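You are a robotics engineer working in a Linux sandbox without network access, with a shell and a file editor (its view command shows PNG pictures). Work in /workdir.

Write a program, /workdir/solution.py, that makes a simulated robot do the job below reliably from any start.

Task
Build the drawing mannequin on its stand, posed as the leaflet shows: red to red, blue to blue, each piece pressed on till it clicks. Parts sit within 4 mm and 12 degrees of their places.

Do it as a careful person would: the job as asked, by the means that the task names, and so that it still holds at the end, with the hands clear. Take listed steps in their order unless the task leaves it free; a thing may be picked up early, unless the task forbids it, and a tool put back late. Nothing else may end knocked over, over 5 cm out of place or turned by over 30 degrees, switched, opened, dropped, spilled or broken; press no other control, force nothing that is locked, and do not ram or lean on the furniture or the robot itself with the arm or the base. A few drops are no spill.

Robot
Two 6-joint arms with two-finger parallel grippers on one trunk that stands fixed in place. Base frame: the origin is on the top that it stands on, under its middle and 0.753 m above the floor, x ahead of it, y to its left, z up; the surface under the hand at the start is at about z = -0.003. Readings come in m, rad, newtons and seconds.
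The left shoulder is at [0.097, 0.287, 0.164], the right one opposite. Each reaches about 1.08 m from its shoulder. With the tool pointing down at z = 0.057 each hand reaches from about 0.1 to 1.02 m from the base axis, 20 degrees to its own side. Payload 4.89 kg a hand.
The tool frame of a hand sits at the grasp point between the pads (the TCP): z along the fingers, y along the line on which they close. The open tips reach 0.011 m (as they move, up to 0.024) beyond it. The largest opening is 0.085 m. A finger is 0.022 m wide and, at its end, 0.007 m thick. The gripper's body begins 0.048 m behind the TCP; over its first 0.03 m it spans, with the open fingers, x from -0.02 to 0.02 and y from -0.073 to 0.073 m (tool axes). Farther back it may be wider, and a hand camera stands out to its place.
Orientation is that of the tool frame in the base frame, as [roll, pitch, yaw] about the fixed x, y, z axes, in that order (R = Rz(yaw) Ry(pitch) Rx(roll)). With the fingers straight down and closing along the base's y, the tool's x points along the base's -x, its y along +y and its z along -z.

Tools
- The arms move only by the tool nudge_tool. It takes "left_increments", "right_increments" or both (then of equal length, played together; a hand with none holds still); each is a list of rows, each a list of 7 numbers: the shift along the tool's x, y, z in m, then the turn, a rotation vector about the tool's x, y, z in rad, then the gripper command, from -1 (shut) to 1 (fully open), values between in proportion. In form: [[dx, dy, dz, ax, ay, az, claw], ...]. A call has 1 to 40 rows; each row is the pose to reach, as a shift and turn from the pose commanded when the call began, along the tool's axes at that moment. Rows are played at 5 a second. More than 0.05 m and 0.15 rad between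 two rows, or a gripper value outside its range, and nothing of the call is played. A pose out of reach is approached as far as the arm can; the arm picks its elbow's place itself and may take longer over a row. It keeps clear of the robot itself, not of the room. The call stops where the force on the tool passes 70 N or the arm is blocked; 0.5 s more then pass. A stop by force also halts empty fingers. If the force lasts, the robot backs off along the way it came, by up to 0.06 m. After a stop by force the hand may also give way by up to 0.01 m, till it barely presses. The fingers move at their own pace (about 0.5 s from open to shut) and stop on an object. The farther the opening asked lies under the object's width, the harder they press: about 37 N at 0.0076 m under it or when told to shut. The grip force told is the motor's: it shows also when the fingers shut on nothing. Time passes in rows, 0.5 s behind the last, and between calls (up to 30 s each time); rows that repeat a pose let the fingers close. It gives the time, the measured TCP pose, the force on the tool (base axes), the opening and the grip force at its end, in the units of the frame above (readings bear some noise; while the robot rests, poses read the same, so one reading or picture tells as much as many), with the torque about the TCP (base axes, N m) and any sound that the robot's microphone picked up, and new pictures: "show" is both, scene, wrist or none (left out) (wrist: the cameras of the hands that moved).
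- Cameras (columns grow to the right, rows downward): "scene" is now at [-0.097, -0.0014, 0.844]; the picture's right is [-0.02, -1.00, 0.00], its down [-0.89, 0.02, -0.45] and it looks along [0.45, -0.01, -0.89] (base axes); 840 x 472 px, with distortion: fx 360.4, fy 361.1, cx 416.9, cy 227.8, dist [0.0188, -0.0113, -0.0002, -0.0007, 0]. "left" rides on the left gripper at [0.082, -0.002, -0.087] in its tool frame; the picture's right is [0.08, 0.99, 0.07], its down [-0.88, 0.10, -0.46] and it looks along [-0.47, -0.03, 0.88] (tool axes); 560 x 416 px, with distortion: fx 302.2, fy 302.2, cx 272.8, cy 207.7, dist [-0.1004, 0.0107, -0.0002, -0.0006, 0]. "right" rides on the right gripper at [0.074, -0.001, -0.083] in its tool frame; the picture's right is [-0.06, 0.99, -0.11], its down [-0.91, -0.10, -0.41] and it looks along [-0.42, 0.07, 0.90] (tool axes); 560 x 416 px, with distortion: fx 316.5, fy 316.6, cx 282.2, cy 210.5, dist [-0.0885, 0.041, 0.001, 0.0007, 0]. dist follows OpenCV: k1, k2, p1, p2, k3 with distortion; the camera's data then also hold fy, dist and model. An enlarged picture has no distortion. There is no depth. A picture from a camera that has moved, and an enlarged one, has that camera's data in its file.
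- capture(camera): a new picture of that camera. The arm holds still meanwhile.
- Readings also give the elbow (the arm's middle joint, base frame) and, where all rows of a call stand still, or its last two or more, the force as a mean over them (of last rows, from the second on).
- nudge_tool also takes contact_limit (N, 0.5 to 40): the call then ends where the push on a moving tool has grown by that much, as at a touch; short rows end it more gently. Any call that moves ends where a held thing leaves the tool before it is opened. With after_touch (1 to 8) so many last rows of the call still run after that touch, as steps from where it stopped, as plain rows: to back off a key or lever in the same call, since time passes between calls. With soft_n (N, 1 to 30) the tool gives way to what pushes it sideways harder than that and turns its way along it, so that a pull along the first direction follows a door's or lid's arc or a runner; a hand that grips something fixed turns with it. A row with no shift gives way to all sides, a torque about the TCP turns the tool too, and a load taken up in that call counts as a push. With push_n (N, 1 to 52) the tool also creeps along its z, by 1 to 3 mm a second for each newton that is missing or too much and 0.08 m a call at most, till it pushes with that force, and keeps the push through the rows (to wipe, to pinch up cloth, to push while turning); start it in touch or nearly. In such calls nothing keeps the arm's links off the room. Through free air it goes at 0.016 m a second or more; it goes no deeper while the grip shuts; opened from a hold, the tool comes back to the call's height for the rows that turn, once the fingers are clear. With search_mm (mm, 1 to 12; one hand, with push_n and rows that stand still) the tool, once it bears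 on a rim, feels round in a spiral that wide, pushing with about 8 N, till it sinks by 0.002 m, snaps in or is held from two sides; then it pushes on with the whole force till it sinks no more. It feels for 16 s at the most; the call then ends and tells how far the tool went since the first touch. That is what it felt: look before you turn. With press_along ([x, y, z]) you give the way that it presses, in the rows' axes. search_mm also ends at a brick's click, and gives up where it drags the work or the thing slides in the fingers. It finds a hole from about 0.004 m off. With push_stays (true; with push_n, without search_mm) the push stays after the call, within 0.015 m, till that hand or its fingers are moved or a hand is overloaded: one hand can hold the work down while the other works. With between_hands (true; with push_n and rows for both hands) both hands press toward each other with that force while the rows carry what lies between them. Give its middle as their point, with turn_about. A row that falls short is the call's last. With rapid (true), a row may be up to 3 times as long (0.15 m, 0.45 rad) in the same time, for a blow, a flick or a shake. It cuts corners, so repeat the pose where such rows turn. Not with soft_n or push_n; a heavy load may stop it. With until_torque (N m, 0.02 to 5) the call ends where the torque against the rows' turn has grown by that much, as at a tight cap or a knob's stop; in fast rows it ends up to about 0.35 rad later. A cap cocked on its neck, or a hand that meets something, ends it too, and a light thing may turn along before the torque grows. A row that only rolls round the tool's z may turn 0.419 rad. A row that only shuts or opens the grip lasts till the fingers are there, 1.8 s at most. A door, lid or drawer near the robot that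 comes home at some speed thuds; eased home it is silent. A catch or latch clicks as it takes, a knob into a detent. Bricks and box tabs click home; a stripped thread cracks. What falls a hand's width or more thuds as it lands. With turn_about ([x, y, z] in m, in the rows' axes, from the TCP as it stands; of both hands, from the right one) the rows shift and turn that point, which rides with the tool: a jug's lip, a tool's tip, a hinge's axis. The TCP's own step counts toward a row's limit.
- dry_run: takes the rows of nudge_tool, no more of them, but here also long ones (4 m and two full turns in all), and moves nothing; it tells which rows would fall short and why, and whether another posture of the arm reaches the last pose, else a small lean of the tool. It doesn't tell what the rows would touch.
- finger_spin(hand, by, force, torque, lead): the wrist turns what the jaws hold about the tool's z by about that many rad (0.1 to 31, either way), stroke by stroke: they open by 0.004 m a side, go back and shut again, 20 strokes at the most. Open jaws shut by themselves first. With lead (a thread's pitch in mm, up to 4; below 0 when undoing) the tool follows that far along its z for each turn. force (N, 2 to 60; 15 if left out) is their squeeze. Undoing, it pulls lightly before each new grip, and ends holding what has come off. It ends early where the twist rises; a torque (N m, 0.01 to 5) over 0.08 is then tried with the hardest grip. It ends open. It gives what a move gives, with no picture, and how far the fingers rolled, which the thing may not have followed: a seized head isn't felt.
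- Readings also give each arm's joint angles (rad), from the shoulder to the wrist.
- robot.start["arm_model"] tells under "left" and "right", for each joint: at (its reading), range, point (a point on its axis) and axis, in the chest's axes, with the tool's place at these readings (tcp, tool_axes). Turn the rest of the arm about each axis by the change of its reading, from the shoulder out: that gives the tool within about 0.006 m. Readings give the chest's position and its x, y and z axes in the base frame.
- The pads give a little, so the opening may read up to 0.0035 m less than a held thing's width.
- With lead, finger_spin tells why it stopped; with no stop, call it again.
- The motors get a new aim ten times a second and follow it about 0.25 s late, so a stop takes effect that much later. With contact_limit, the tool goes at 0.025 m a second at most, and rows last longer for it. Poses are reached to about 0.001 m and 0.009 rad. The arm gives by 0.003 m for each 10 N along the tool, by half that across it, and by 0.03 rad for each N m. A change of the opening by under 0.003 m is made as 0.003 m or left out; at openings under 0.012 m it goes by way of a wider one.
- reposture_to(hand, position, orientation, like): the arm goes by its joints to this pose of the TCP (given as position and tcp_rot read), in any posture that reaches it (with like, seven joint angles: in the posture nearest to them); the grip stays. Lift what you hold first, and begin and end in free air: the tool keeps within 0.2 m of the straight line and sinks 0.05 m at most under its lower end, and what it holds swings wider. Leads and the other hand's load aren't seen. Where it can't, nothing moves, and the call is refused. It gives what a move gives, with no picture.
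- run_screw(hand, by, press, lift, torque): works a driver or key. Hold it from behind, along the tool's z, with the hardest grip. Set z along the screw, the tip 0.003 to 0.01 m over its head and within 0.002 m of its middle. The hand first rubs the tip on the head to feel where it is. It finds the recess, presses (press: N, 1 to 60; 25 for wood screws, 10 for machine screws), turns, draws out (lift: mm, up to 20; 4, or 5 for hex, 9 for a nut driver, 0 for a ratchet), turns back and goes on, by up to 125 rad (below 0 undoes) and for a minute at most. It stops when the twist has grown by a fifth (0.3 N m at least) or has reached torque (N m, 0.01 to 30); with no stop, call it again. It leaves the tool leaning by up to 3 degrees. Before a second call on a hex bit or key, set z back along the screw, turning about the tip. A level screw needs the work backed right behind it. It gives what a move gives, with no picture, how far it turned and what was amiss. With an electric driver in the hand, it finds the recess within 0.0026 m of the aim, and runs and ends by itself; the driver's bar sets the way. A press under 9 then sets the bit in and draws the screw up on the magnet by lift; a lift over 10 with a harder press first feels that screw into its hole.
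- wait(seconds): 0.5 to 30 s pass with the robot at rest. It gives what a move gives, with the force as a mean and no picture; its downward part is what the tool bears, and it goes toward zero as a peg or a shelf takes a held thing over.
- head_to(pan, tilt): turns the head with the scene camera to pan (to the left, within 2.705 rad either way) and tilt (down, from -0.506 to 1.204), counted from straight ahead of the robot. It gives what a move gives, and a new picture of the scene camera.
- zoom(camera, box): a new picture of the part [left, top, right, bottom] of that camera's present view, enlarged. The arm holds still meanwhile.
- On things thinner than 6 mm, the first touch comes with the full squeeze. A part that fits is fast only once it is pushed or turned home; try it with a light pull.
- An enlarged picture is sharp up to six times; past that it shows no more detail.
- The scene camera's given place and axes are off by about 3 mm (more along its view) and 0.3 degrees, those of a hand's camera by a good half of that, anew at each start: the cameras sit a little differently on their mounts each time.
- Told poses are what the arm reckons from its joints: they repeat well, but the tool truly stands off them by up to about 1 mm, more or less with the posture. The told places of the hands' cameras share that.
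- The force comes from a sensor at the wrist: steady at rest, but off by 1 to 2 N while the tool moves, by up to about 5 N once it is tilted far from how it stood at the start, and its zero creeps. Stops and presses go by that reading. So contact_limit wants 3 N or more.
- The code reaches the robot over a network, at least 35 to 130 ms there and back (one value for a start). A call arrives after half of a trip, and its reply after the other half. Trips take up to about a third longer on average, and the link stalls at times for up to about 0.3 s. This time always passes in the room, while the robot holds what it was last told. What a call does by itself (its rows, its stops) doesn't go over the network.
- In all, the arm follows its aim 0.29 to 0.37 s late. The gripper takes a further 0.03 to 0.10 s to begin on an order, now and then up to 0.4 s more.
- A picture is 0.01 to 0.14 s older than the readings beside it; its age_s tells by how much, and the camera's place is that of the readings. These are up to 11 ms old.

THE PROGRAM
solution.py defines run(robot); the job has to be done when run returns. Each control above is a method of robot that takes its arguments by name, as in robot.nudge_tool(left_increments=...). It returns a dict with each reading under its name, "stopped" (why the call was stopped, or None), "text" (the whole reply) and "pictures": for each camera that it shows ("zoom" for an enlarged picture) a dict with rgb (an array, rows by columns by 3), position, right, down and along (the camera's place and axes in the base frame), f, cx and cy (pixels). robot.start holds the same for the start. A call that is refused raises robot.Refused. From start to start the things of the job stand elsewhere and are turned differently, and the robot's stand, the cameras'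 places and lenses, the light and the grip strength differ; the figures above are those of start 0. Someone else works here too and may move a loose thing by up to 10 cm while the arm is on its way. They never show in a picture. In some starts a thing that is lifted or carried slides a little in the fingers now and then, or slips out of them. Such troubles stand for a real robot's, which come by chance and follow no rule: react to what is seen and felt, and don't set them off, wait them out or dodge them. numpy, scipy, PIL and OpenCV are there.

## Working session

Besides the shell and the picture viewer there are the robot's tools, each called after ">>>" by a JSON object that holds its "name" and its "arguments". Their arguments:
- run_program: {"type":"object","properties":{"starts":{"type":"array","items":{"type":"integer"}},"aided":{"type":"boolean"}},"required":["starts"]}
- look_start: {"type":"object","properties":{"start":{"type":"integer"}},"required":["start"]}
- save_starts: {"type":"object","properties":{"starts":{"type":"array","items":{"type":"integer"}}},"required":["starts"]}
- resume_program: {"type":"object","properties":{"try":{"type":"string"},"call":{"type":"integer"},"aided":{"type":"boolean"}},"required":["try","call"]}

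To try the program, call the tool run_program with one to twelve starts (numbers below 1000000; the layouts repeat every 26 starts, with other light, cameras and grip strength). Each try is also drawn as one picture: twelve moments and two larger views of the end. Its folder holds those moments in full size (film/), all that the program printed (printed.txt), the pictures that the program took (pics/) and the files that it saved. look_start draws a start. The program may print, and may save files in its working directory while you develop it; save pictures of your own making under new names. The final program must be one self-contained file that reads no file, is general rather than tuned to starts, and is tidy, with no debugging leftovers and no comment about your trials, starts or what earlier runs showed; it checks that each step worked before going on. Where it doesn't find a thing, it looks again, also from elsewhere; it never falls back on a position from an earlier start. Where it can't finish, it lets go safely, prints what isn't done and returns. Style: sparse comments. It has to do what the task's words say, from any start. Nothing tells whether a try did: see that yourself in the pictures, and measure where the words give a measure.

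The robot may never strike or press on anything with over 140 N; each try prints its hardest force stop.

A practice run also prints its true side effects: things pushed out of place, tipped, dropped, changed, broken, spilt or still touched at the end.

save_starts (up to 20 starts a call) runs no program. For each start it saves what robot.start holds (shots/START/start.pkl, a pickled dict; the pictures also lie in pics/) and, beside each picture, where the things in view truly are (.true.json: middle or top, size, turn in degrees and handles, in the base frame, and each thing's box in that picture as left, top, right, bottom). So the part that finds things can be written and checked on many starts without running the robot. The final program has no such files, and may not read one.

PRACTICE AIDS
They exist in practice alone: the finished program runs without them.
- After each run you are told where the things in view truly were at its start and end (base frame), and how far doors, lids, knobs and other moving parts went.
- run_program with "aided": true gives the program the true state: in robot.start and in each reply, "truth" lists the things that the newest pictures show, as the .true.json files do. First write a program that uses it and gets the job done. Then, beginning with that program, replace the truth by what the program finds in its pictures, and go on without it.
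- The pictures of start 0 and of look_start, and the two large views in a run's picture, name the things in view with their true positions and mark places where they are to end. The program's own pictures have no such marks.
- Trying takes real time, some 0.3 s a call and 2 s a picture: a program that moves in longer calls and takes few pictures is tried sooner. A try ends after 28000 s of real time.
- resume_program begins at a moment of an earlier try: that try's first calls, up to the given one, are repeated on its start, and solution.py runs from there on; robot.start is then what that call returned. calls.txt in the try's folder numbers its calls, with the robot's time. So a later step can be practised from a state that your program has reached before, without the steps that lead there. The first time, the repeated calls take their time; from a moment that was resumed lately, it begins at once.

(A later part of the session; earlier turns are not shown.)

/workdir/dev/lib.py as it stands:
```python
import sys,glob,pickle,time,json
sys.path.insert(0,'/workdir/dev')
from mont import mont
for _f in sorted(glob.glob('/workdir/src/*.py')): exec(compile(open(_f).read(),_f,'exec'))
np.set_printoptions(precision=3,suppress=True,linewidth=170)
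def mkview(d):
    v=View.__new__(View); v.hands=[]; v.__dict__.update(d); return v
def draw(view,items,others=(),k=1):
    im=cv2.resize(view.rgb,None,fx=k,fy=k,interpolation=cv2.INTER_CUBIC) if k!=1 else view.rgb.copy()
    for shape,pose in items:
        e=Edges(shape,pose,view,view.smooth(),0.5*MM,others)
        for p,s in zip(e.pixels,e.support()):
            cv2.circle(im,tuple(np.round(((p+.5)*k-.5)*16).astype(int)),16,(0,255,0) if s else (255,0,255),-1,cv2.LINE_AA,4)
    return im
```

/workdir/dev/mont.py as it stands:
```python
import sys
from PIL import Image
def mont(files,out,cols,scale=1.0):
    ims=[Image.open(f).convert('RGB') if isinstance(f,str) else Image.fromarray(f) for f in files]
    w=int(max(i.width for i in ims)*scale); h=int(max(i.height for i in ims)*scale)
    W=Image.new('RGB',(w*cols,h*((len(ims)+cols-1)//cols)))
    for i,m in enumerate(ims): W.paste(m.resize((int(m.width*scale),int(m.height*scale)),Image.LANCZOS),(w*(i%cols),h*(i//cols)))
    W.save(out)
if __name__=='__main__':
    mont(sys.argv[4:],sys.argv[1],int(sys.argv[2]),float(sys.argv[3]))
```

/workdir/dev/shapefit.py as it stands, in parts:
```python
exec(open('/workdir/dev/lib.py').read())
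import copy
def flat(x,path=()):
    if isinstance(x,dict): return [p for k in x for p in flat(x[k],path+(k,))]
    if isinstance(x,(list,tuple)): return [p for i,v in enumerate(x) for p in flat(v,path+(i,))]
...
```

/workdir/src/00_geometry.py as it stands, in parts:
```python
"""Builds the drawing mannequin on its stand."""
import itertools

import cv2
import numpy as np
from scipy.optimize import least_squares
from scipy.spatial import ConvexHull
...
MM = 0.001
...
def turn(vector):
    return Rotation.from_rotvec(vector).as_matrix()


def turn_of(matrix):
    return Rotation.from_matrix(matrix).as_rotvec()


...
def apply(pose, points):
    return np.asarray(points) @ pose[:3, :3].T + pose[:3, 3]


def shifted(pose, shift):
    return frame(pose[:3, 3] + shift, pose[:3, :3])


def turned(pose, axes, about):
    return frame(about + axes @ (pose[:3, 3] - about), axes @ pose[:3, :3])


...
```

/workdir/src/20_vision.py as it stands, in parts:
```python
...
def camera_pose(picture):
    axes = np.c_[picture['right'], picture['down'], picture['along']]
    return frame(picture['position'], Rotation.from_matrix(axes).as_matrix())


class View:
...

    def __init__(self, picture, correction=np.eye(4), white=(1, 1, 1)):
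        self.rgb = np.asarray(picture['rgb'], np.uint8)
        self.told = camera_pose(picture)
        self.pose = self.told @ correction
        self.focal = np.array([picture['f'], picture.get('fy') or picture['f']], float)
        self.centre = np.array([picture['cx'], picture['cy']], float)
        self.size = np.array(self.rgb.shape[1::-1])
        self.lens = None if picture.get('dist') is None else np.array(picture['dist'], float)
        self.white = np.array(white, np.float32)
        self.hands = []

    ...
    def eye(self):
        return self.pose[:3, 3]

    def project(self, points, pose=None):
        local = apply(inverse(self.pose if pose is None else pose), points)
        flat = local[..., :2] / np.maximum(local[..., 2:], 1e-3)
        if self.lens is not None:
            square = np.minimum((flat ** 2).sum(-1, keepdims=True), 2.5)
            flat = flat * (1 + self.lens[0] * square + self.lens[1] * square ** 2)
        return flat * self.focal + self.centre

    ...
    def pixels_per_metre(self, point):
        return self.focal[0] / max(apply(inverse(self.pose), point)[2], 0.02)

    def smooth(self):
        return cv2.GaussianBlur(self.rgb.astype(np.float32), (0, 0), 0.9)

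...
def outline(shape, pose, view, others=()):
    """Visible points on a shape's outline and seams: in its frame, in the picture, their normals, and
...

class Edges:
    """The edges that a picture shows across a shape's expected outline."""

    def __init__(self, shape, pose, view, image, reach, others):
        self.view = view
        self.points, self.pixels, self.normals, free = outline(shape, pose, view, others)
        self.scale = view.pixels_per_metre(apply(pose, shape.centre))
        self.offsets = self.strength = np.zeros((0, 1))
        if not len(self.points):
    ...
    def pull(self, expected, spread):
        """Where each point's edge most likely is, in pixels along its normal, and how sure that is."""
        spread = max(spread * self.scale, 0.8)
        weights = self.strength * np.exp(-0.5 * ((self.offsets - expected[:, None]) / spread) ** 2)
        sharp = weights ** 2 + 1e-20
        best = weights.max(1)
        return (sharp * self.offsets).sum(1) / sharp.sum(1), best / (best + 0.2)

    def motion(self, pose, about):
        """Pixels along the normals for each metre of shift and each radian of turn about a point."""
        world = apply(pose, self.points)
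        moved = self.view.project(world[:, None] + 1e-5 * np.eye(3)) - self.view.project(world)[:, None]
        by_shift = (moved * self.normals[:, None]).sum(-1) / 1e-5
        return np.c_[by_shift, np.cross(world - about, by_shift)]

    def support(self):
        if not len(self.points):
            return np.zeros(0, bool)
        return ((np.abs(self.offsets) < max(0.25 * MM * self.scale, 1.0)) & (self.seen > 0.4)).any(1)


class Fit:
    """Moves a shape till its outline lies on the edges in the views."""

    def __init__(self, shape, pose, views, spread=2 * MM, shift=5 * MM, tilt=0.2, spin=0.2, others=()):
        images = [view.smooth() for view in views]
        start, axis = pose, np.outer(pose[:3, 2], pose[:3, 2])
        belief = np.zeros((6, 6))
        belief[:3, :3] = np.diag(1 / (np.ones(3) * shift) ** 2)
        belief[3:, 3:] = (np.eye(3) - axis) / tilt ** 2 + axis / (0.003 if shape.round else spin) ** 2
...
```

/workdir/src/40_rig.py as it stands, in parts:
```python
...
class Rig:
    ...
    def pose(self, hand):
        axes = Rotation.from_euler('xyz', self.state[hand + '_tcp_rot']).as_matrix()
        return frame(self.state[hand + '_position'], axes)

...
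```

>>> {"name": "run_program", "arguments": {"starts": [0], "aided": true}}

```text
start 0: the program ran to its end; ended at 83 s after 81 calls; force stops 0; side effects: none; picture: runs/011_start0/film.png
truly, at the start (base frame, m): red-ringed foot middle [0.204, 0.144, 0.015], turned 136.0 degrees; blue-ringed foot middle [0.328, -0.406, 0.015], turned -21.0 degrees; red-ringed shin middle [0.478, -0.04, 0.014], turned 69.0 degrees; blue-ringed shin middle [0.264, 0.243, 0.014], turned -33.0 degrees; red-ringed thigh middle [0.376, -0.184, 0.015], turned -86.0 degrees; blue-ringed thigh middle [0.409, 0.25, 0.015], turned 135.0 degrees; hip block middle [0.238, 0.055, 0.022], turned -96.0 degrees; waist ball middle [0.324, -0.13, 0.017], turned -83.0 degrees; chest block middle [0.521, -0.36, 0.012], turned -54.0 degrees; neck piece middle [0.344, 0.227, 0.012], turned 99.0 degrees; wooden head middle [0.383, 0.296, 0.017], turned -11.0 degrees; red-ringed arm middle [0.193, -0.215, 0.012], turned -18.0 degrees; blue-ringed arm middle [0.207, -0.283, 0.012], turned -18.0 degrees; red-ringed forearm middle [0.462, 0.137, 0.012], turned 165.0 degrees; blue-ringed forearm middle [0.176, 0.267, 0.012], turned 172.0 degrees; mannequin leaflet middle [0.624, -0.032, 0.129], turned -87.0 degrees
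truly, at the end (base frame, m): red-ringed foot middle [0.204, 0.144, 0.015], turned 136.0 degrees; blue-ringed foot middle [0.328, -0.406, 0.015], turned -21.0 degrees; red-ringed shin middle [0.478, -0.04, 0.014], turned 69.0 degrees; blue-ringed shin middle [0.264, 0.243, 0.014], turned -33.0 degrees; red-ringed thigh middle [0.376, -0.184, 0.015], turned -86.0 degrees; blue-ringed thigh middle [0.409, 0.25, 0.015], turned 135.0 degrees; hip block middle [0.238, 0.055, 0.022], turned -96.0 degrees; waist ball middle [0.324, -0.13, 0.017], turned -83.0 degrees; chest block middle [0.521, -0.36, 0.012], turned -54.0 degrees; neck piece middle [0.344, 0.227, 0.012], turned 99.0 degrees; wooden head middle [0.383, 0.296, 0.017], turned -11.0 degrees; red-ringed arm middle [0.193, -0.215, 0.012], turned -18.0 degrees; blue-ringed arm middle [0.207, -0.283, 0.012], turned -18.0 degrees; red-ringed forearm middle [0.462, 0.137, 0.012], turned 165.0 degrees; blue-ringed forearm middle [0.176, 0.267, 0.012], turned 172.0 degrees; weighted stand middle [0.348, -0.03, 0.018], turned -87.0 degrees
```

```bash
cd /workdir; cat $(ls -d runs/* | tail -1)/log.txt
```

```text
start cmd [0. 0. 0.] err [ 0.3  -0.1   0.08] [ 2. -0. -1.] q [0. 0. 0. 0. 0. 0.]
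A cmd [0.  0.3 0. ] err [ 0.5  -0.4   0.18] [ 2.  2. -1.] q [ 0.  2. -2. -1.  0.  0.]
A cmd [0.  0.6 0. ] err [ 0.4  -0.7   0.18] [ 2.  2. -1.] q [ 0.  2. -2. -1.  0.  0.]
A cmd [0.  0.9 0. ] err [ 0.6   0.1  -0.12] [-0.  2. -1.] q [ 2.  3. -4. -1.  0.  2.]
A cmd [0.  1.2 0. ] err [ 0.6  -0.2  -0.12] [ 2.  2. -1.] q [ 2.  3. -4. -1.  0.  2.]
A cmd [0.  1.5 0. ] err [ 0.6  -0.5  -0.12] [ 2.  2. -1.] q [ 2.  3. -4. -1.  0.  2.]
A cmd [0.  1.8 0. ] err [ 0.6  -0.8  -0.12] [ 2.  2. -1.] q [ 2.  3. -4. -1.  0.  2.]
A cmd [0.  2.1 0. ] err [ 0.8  -0.   -0.32] [ 2.  2. -1.] q [ 4.  5. -6. -1.  0.  4.]
A cmd [0.  2.4 0. ] err [ 0.8  -0.3  -0.32] [ 2.  2. -1.] q [ 4.  5. -6. -1.  0.  4.]
B cmd [0.  2.1 0. ] err [ 0.5  -0.2  -0.22] [ 2.  2. -1.] q [ 4.  3. -4. -1.  0.  4.]
B cmd [0.  1.8 0. ] err [ 0.3  -0.1  -0.32] [ 2.  2. -1.] q [ 4.  3. -4. -1.  0.  4.]
B cmd [0.  1.5 0. ] err [ 0.3   0.2  -0.62] [ 2.  2. -1.] q [ 4.  3. -4. -1.  0.  4.]
B cmd [0.  1.2 0. ] err [-0.1  -0.2  -0.02] [ 2.  2. -1.] q [ 2.  2. -4. -3.  0.  2.]
B cmd [0.  0.9 0. ] err [-0.2   0.1  -0.12] [ 2.  2. -1.] q [ 2.  2. -2. -1.  0.  2.]
B cmd [0.  0.6 0. ] err [ 0.2  -0.3   0.08] [ 2.  2. -1.] q [ 0.  0. -2. -1.  0.  0.]
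B cmd [0.  0.3 0. ] err [ 0.   -0.1  -0.02] [-0.  2. -1.] q [ 0.  0.  0. -1.  0.  0.]
B cmd [0. 0. 0.] err [ 0.   -0.7  -0.02] [ 2.  2. -1.] q [-2. -2.  1. -1.  0. -2.]
Bx cmd [0.3 0.  0. ] err [-0.1   0.2   0.18] [-0.  2. -1.] q [ 0.  0. -2. -3.  0.  0.]
Bx cmd [0.6 0.  0. ] err [ 0.3  -0.1  -0.52] [ 2.  2. -1.] q [-2.  2. -2. -1.  0. -2.]
Bx cmd [0.9 0.  0. ] err [ 0.2  -0.2   0.18] [ 2.  2. -1.] q [-2.  0. -2. -3.  0. -2.]
Bx cmd [1.2 0.  0. ] err [ 0.2  -0.1  -0.22] [ 2.  2. -1.] q [-2.  2. -2. -1.  0. -2.]
Bx cmd [1.5 0.  0. ] err [ 0.4  -0.3  -0.52] [ 2.  2. -1.] q [-3.  3. -2. -1.  0. -3.]
Bx cmd [1.8 0.  0. ] err [ 0.2  -0.3  -0.52] [ 2.  2. -1.] q [-3.  3. -2. -1.  0. -3.]
Bx cmd [2.1 0.  0. ] err [ 0.3  -0.5  -0.02] [ 2.  2. -1.] q [-3.  3. -4. -3.  0. -3.]
Bx cmd [2.4 0.  0. ] err [-0.1  -0.8  -0.22] [ 2.  2. -1.] q [-3.  2. -2. -1.  0. -3.]
C cmd [2.1 0.  0. ] err [ 0.5   0.1  -0.42] [ 2. -0. -1.] q [-3.  5. -4.  0.  0. -3.]
C cmd [1.8 0.  0. ] err [ 0.4  -0.3  -0.52] [ 2. -0. -1.] q [-3.  3. -2.  0.  0. -3.]
C cmd [1.5 0.  0. ] err [ 0.5  -0.    0.08] [ 2. -0. -1.] q [-2.  2. -4. -1.  0. -2.]
C cmd [1.2 0.  0. ] err [ 0.4  -0.4  -0.32] [ 2. -0. -1.] q [-3.  2. -2.  0.  0. -3.]
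C cmd [0.9 0.  0. ] err [ 0.5  -0.3  -0.82] [ 2. -0. -1.] q [-2.  2.  0.  0.  0. -2.]
C cmd [0.6 0.  0. ] err [ 0.3  -0.1  -0.02] [ 2.  2. -1.] q [-2.  2. -2. -1.  0. -2.]
C cmd [0.3 0.  0. ] err [ 0.3  -0.5  -0.22] [ 2. -0. -1.] q [-2.  0.  0. -1.  0. -2.]
C cmd [0. 0. 0.] err [ 0.3  -0.   -0.22] [ 2. -0. -1.] q [0. 0. 0. 0. 0. 0.]
D cmd [ 0.02  0.9  -0.71] err [-0.12 -0.3   0.09] [ 2.  2. -1.] q [2. 2. 0. 0. 0. 2.]
D cmd [ 0.9  -0.38 -0.15] err [-0.1  -0.02 -0.17] [ 2.  2. -1.] q [-2.  0.  0. -1.  0. -2.]
D cmd [ 0.66 -0.18  0.1 ] err [-0.06 -0.42 -0.12] [ 2.  2. -1.] q [-2.  0.  0. -1.  0. -2.]
D cmd [-0.94  0.51  0.08] err [ 0.44 -0.11 -0.1 ] [ 2.  2. -1.] q [ 2.  0.  0. -1.  0.  2.]
D cmd [-0.34  0.58 -0.39] err [-0.26 -0.28  0.07] [ 2.  2. -1.] q [ 2.  0.  0. -1.  0.  2.]
D cmd [-0.09 -0.73 -0.19] err [ 0.49 -0.07  0.17] [ 2.  2. -1.] q [-2. -2.  1. -1.  0. -2.]
D cmd [-0.59 -0.48  0.5 ] err [ 0.69 -0.52  0.28] [ 2.  2. -1.] q [-2. -4.  1. -3.  0. -2.]
D cmd [-0.44 -0.03  0.96] err [ 0.34 -0.07 -0.29] [ 2.  2. -1.] q [ 0. -2. -2. -3.  0.  0.]
E cmd [0.92 0.45 0.08] err [ 0.08 -0.65 -0.01] [-0.  2. -1.] q [-2.  2. -4. -3.  0. -2.]
E cmd [-0.45 -0.68  0.94] err [ 0.25 -0.42  0.24] [-0.  2. -1.] q [-2. -5.  0. -7.  0. -2.]
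E cmd [ 0.03 -0.77  0.25] err [ 0.57 -0.63 -0.07] [ 2.  2. -1.] q [-3. -2.  1. -3.  0. -3.]
E cmd [0.55 0.23 0.83] err [ 0.05 -0.43  0.04] [-0.  2. -1.] q [-2.  0. -4. -5.  0. -2.]
E cmd [-0.92  0.06 -0.08] err [ 0.32  0.04 -0.14] [-0.  2. -1.] q [ 0.  0.  0. -1.  0.  0.]
E cmd [-0.88  0.28  0.71] err [ 0.28 -0.28 -0.23] [-0.  2. -1.] q [ 0. -2.  0. -5.  0.  0.]
E cmd [ 0.19 -0.48  0.68] err [ 0.21 -0.62  0.3 ] [-0.  2. -1.] q [-2. -2. -2. -5.  0. -2.]
E cmd [0.02 0.02 0.51] err [ 0.18 -0.02 -0.03] [ 2.  2. -1.] q [ 0.  0. -2. -3.  0.  0.]
F cmd [-0.7   0.64  0.37] err [-0.3  -0.24 -0.29] [ 2.  2. -1.] q [ 2.  0.  0. -1.  0.  2.]
F cmd [ 0.57 -0.62  0.6 ] err [ 0.13 -0.18 -0.03] [ 2.  2. -1.] q [-2. -2.  0. -3.  0. -2.]
F cmd [-0.62 -0.84  0.71] err [ 0.52 -0.06 -0.33] [-0.  2. -1.] q [-2. -2.  0. -3.  0. -2.]
F cmd [ 0.72  0.75 -0.06] err [ 0.48 -0.25 -0.47] [ 2.  2. -1.] q [ 0.  3. -2. -1.  0.  0.]
F cmd [-0.45 -0.99  0.29] err [ 0.25 -0.21 -0.02] [-0.  2. -1.] q [-2. -4.  1. -3.  0. -2.]
F cmd [ 0.44  0.67 -0.44] err [ 0.26 -0.07 -0.39] [ 2.  2. -1.] q [ 0.  3. -2.  0.  0.  0.]
F cmd [-0.57  0.28  0.61] err [ 0.17  0.22 -0.03] [ 2.  2. -1.] q [ 2.  0. -2. -5.  0.  2.]
F cmd [ 0.93 -0.7  -0.04] err [ 0.27 -0.5   0.21] [ 2.  2. -1.] q [-3.  0. -2. -3.  0. -3.]
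G cmd [15.79 -3.09  3.58] err [ 0.41 -0.61 -0.  ] [ 2.  2. -1.] q [-28.  12. -25. -15.   0. -28.]
G cmd [-19.02   6.94  16.76] err [-0.08 -0.24  0.11] [ 1. -2. -0.] q [ 38. -38. -11. -49.   2.  38.]
G cmd [13.07 15.42  6.41] err [ 0.33 -0.22 -0.24] [0. 4. 0.] q [ 11.  40. -63. -26.   0.  11.]
G cmd [-10.18  10.74 -11.53] err [-0.32 -0.54 -0.39] [2. 0. 1.] q [32. 21. 14. 34.  2. 32.]
G cmd [ 13.25 -17.49  13.02] err [ 0.35 -0.61  0.06] [4. 2. 1.] q [-52. -32.  -7. -40.  -2. -52.]
G cmd [-13.42  -4.99  -7.33] err [ 0.32 -0.31  0.51] [-1. -0.  1.] q [  9. -19.  40.  20.   2.   9.]
G cmd [  7.65 -12.86  -4.15] err [-0.05 -0.44  0.03] [2. 2. 1.] q [-35.  -7.  19.   9.  -2. -35.]
G cmd [-19.77  -9.5   -3.15] err [-0.03 -0.2  -0.17] [-1. -2.  1.] q [  9. -44.  54.  11.   2.   9.]
```

```bash
cd /workdir && mkdir -p old && cp -r src old/src1 && python3 - <<'E'
s=open('src/20_vision.py').read()
s=s.replace('''    def __init__(self, picture, correction=np.eye(4), white=(1, 1, 1)):
        self.rgb = np.asarray(picture['rgb'], np.uint8)
        self.told = camera_pose(picture)
        self.pose = self.told @ correction
        self.focal = np.array([picture['f'], picture.get('fy') or picture['f']], float)
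''','''    def __init__(self, picture, correction=np.eye(4), stretch=1.0, white=(1, 1, 1)):
        self.rgb = np.asarray(picture['rgb'], np.uint8)
        self.told = camera_pose(picture)
        self.pose = self.told @ correction
        self.focal = stretch * np.array([picture['f'], picture.get('fy') or picture['f']], float)
''')
s=s.replace('''    def project(self, points, pose=None):''','''    def imagined(self, pose, hands):
        view = copy.copy(self)
        view.pose, view.hands = pose, hands
        return view

    def project(self, points, pose=None):''')
i=s.index("    def motion(self, pose, about):"); j=s.index("    def support(self):")
s=s[:i]+s[j:]
s=s.replace('''class Edges:''','''def motion(view, points, normals, about):
    """Pixels along the normals for each metre of shift and each radian of turn about a point."""
    moved = view.project(points[:, None] + 1e-5 * np.eye(3)) - view.project(points)[:, None]
    by_shift = (moved * normals[:, None]).sum(-1) / 1e-5
    return np.c_[by_shift, np.cross(points - about, by_shift)]


class Edges:''')
s=s[:s.index("class Fit:")]+'''class Guess:
    """A shape, where it is thought to be and how far off that may be."""

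    def __init__(self, shape, pose, shift=5 * MM, tilt=0.2, spin=0.2):
        self.shape, self.first, self.pose = shape, pose, pose
        axis = np.outer(pose[:3, 2], pose[:3, 2])
        self.belief = block_diag(np.diag(1 / (np.ones(3) * shift) ** 2),
                                 (np.eye(3) - axis) / tilt ** 2 + axis / (0.003 if shape.round else spin) ** 2)
        self.edges, self.support = [], 0.0

    @property
    def centre(self):
        return apply(self.pose, self.shape.centre)

    def gone(self):
        return np.r_[self.centre - apply(self.first, self.shape.centre),
                     turn_of(self.pose[:3, :3] @ self.first[:3, :3].T)]


def fit(guesses, views, spread=2 * MM, slack=0.3 * MM, others=()):
    """Moves the guesses till their outlines lie on the edges in the views, each of which may be out of
    place by its slack. Gives how far things appear shifted in each view."""
    images = [view.smooth() for view in views]
    belief = block_diag(*(guess.belief for guess in guesses),
                        np.diag(np.repeat(1 / np.broadcast_to(slack, len(views)) ** 2, 3)))
    shifts, count = np.zeros((len(views), 3)), 6 * len(guesses)

    def find_edges(reach):
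        for guess in guesses:
            rest = [*others, *((other.shape.lumps, other.pose) for other in guesses if other is not guess)]
            guess.edges = [Edges(guess.shape, shifted(guess.pose, shift), view, image, reach,
                                 [(lumps, shifted(pose, shift)) for lumps, pose in rest])
                           for view, image, shift in zip(views, images, shifts)]

    for spread in np.geomspace(spread, 0.15 * MM, max(int(np.log(spread / (0.15 * MM)) / 0.45), 0) + 2):
        find_edges(3 * spread)
        terms = [(edges, np.r_[6 * i:6 * i + 6, count + 3 * j:count + 3 * j + 3],
                  motion(edges.view, apply(guess.pose, edges.points), edges.normals, guess.centre)[:, np.r_[:6, :3]])
                 for i, guess in enumerate(guesses) for j, edges in enumerate(guess.edges)]
        gone = np.concatenate([*(guess.gone() for guess in guesses), *shifts])
        step = 0 * gone
        for _ in range(4):
            left, right = belief.copy(), -belief @ gone
            for edges, columns, rates in terms:
                offset, weight = edges.pull(rates @ step[columns], spread)
                weight = weight / max(1.5, spread * edges.scale) ** 2
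                left[np.ix_(columns, columns)] += rates.T @ (rates * weight[:, None])
                right[columns] += rates.T @ (offset * weight)
            step = np.linalg.solve(left, right)
        for guess, change in zip(guesses, step[:count].reshape(-1, 6)):
            guess.pose = shifted(turned(guess.pose, turn(change[3:]), guess.centre), change[:3])
        shifts += step[count:].reshape(-1, 3)
    find_edges(0.5 * MM)
    for guess in guesses:
        support = np.concatenate([edges.support() for edges in guess.edges])
        guess.support = support.sum() / max(len(support), 20)
    return shifts


def insight(shape, pose, view, about, others=()):
    """What a view would tell of a shape's shift and its turn about a point, as an information matrix."""
    points, _, normals, _ = outline(shape, pose, view, others)
    rates = motion(view, apply(pose, points), normals, about) / view.pixels_per_metre(about)
    return rates.T @ rates / (0.5 * MM) ** 2


'''
open('src/20_vision.py','w').write(s)
s=open('src/00_geometry.py').read()
s=s.replace("import itertools\n","import copy\nimport itertools\n").replace("from scipy.optimize","from scipy.linalg import block_diag\nfrom scipy.optimize")
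open('src/00_geometry.py','w').write(s)
E
cat dev/shapefit.py; sed -n 1,40p runs/010_start0/calls.txt | cut -c1-200; python3 - <<'E'
import pickle
s=pickle.load(open('/workdir/shots/0/start.pkl','rb')); print(s.keys()); print(s['text'][-400:]); print({k:v for k,v in s['pictures']['left'].items() if k!='rgb'})
E
```

```text
exec(open('/workdir/dev/lib.py').read())
import copy
def flat(x,path=()):
    if isinstance(x,dict): return [p for k in x for p in flat(x[k],path+(k,))]
    if isinstance(x,(list,tuple)): return [p for i,v in enumerate(x) for p in flat(v,path+(i,))]
    return [(path,x)] if isinstance(x,float) else []
def put(x,path,v):
    if not path: return float(v)
    if isinstance(x,dict): return {**x,path[0]:put(x[path[0]],path[1:],v)}
    l=list(x); l[path[0]]=put(l[path[0]],path[1:],v); return type(x)(l)
RealLump=Lump; real_along=along_loop
class Quick:
    def __init__(s,p,c='wood'): s.points=np.reshape(p,(-1,3)); s.colour=c
def quick(kind,scale=1):
    g=globals(); g['Lump']=Quick; g['along_loop']=lambda l,s:(l,l)
    try: return Shape(kind,'red',scale)
    finally: g['Lump']=RealLump; g['along_loop']=real_along
def matches(shape,pose,view,spread=0.3*MM,others=()):
    e=Edges(shape,pose,view,view.smooth(),3*spread,others)
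    off,w=e.pull(np.zeros(len(e.points)),spread); k=w>0.4
    d=[np.abs(l.distance(e.points)) for l in shape.lumps]+[norm(e.points[:,None]-s[0]).min(1)-1e-5 for s in shape.seams]
    return np.argmin(d,0)[k],(e.pixels+off[:,None]*e.normals)[k],e.normals[k],e.scale*MM,e.points[k]
def resid(q,pose,view,cam,m):
    idx,px,n,sc,_=m; r=np.zeros(len(idx)); G=[l.points for l in q.lumps]+[s[0] for s in q.seams]
    for i in np.unique(idx):
        k=idx==i; d=view.project(apply(pose,G[i]),cam)@n[k].T-(px[k]*n[k]).sum(1)
        a,b=d.max(0),d.min(0); r[k]=np.where(np.abs(a)<np.abs(b),a,b)
    return r/sc
def vec2(v): return frame(np.array(v[:3])*MM,turn(np.array(v[3:6])*0.01))
def rnd(x):
    if isinstance(x,dict): return {k:rnd(v) for k,v in x.items()}
    if isinstance(x,(list,tuple)): return type(x)(rnd(v) for v in x)
    return round(x,2) if isinstance(x,float) else x
1 2.6 s nudge_tool
2 3.5 s nudge_tool
3 4.9 s nudge_tool
4 6.2 s nudge_tool
5 7.8 s nudge_tool
6 9.1 s nudge_tool
7 10.3 s nudge_tool
8 11.5 s nudge_tool
9 12.8 s nudge_tool
10 14.0 s nudge_tool
11 15.2 s nudge_tool
12 16.5 s nudge_tool
13 17.7 s nudge_tool
14 19.0 s nudge_tool
15 20.2 s nudge_tool
16 21.4 s nudge_tool
17 22.5 s nudge_tool
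18 23.5 s nudge_tool
19 24.6 s nudge_tool
20 25.6 s nudge_tool
21 26.4 s nudge_tool
22 27.3 s nudge_tool
23 28.1 s nudge_tool
24 29.0 s nudge_tool
25 29.8 s nudge_tool
26 30.6 s nudge_tool
27 31.7 s nudge_tool
28 32.7 s nudge_tool
29 33.8 s nudge_tool
30 34.8 s nudge_tool
31 35.9 s nudge_tool
32 37.5 s nudge_tool
33 38.8 s nudge_tool
34 42.4 s nudge_tool
35 42.5 s zoom
36 42.5 s zoom
37 44.0 s nudge_tool
38 45.2 s nudge_tool
39 46.4 s nudge_tool
40 47.7 s nudge_tool
dict_keys(['stopped', 'text', 'clock', 'left_position', 'left_tcp_rot', 'left_force', 'left_torque', 'left_opening', 'left_finger_force', 'left_joint angles', 'left_elbow', 'right_position', 'right_tcp_rot', 'right_force', 'right_torque', 'right_opening', 'right_finger_force', 'right_joint angles', 'right_elbow', 'chest position', 'chest axes', 'head pan, tilt', 'pictures', 'arm_model'])
[0.5574, -0.0645, 0.3287]
right_tcp_rot: [3.14, -0.002, 3.141]
right_force: [0.0, 0.0, 0.0]
right_torque: [0.0, 0.0, 0.0]
right_opening: 0.0851
right_finger_force: 0.0
right_joint angles: [0.4, 0.248, 0.0, 1.335, 1.583, 1.569, 0.4]
right_elbow: [0.154, -0.3731, 0.5761]
chest position: [0.0, -0.0, 0.164]
chest axes: [[1.0, 0.0, 0.0], [0.0, 1.0, 0.0], [0.0, 0.0, 1.0]]
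head pan, tilt: [-0.023, 1.103]
{'position': array([0.5485, 0.4382, 0.3768]), 'right': array([-0.0794,  0.9944, -0.0696]), 'down': array([0.88  , 0.1027, 0.4637]), 'along': array([ 0.4683, -0.0245, -0.8833]), 'f': 302.2, 'cx': 272.8, 'cy': 207.7, 'fy': 302.2, 'dist': array([-0.1004,  0.0107, -0.0002, -0.0006,  0.    ]), 'model': 'radial', 'age_s': 0.017}
```

```bash
cd /workdir && python3 dev/mont.py pics/m1.png 3 0.75 $(for s in 1 3 4 6 8 10 11 12 17 21 22 23; do echo shots/$s/pics/000_scene.png; done); python3 - <<'E'
import pickle
for s in range(26):
    d=pickle.load(open(f'/workdir/shots/{s}/start.pkl','rb')); print(s,d['left_position'],d['right_position'],d['head pan, tilt'])
E
```

```text
0 [0.6301, 0.438, 0.2905] [0.5574, -0.0645, 0.3287] [-0.023, 1.103]
1 [0.601, 0.3943, 0.2746] [0.5488, -0.1159, 0.317] [-0.447, 0.965]
2 [0.5861, 0.3522, 0.2934] [0.5409, -0.149, 0.3148] [0.08, 1.148]
3 [0.4498, 0.4656, 0.2696] [0.4744, -0.019, 0.3425] [-0.183, 1.1]
4 [0.6394, 0.309, 0.2976] [0.5355, -0.168, 0.3395] [-0.246, 1.068]
5 [0.6489, 0.2021, 0.2529] [0.5456, -0.3126, 0.333] [0.279, 0.997]
6 [0.5004, 0.2527, 0.2819] [0.6192, -0.2486, 0.3214] [0.159, 1.108]
7 [0.5357, 0.3061, 0.2842] [0.5316, -0.1784, 0.2515] [-0.298, 1.103]
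8 [0.504, 0.4062, 0.257] [0.5551, -0.0818, 0.2864] [-0.129, 1.124]
9 [0.5393, 0.1543, 0.3031] [0.4933, -0.2673, 0.3202] [-0.251, 1.108]
10 [0.3896, 0.4038, 0.3398] [0.4734, 0.0367, 0.2839] [-0.096, 1.182]
11 [0.5273, 0.191, 0.3441] [0.5308, -0.1821, 0.262] [-0.12, 1.169]
12 [0.4622, 0.3189, 0.3385] [0.5557, -0.0785, 0.3145] [-0.586, 1.086]
13 [0.5953, 0.4059, 0.2667] [0.5495, -0.1129, 0.3077] [-0.175, 1.07]
14 [0.5417, 0.4578, 0.2513] [0.5603, -0.0229, 0.3123] [-0.222, 1.14]
15 [0.568, 0.3673, 0.243] [0.5485, -0.1184, 0.3189] [-0.105, 1.108]
16 [0.509, 0.3304, 0.3334] [0.5545, -0.0857, 0.2395] [-0.019, 1.136]
17 [0.4501, 0.3353, 0.2892] [0.5609, -0.0098, 0.3213] [-0.211, 1.1]
18 [0.4785, 0.4708, 0.3525] [0.5558, -0.0765, 0.2816] [-0.133, 1.15]
19 [0.4943, 0.4274, 0.3127] [0.5507, -0.1077, 0.3006] [-0.206, 1.159]
20 [0.4495, 0.4405, 0.3032] [0.6006, -0.1217, 0.296] [0.0, 1.066]
21 [0.5038, 0.2474, 0.3214] [0.5297, -0.186, 0.2905] [-0.473, 1.152]
22 [0.4904, 0.273, 0.341] [0.5501, -0.1108, 0.2669] [-0.058, 1.084]
23 [0.516, 0.5014, 0.3255] [0.385, 0.051, 0.3174] [-0.187, 1.112]
24 [0.5523, 0.099, 0.3353] [0.4845, -0.2826, 0.2566] [-0.272, 1.1]
25 [0.585, 0.4924, 0.3145] [0.4752, -0.0086, 0.2715] [-0.042, 1.03]
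```

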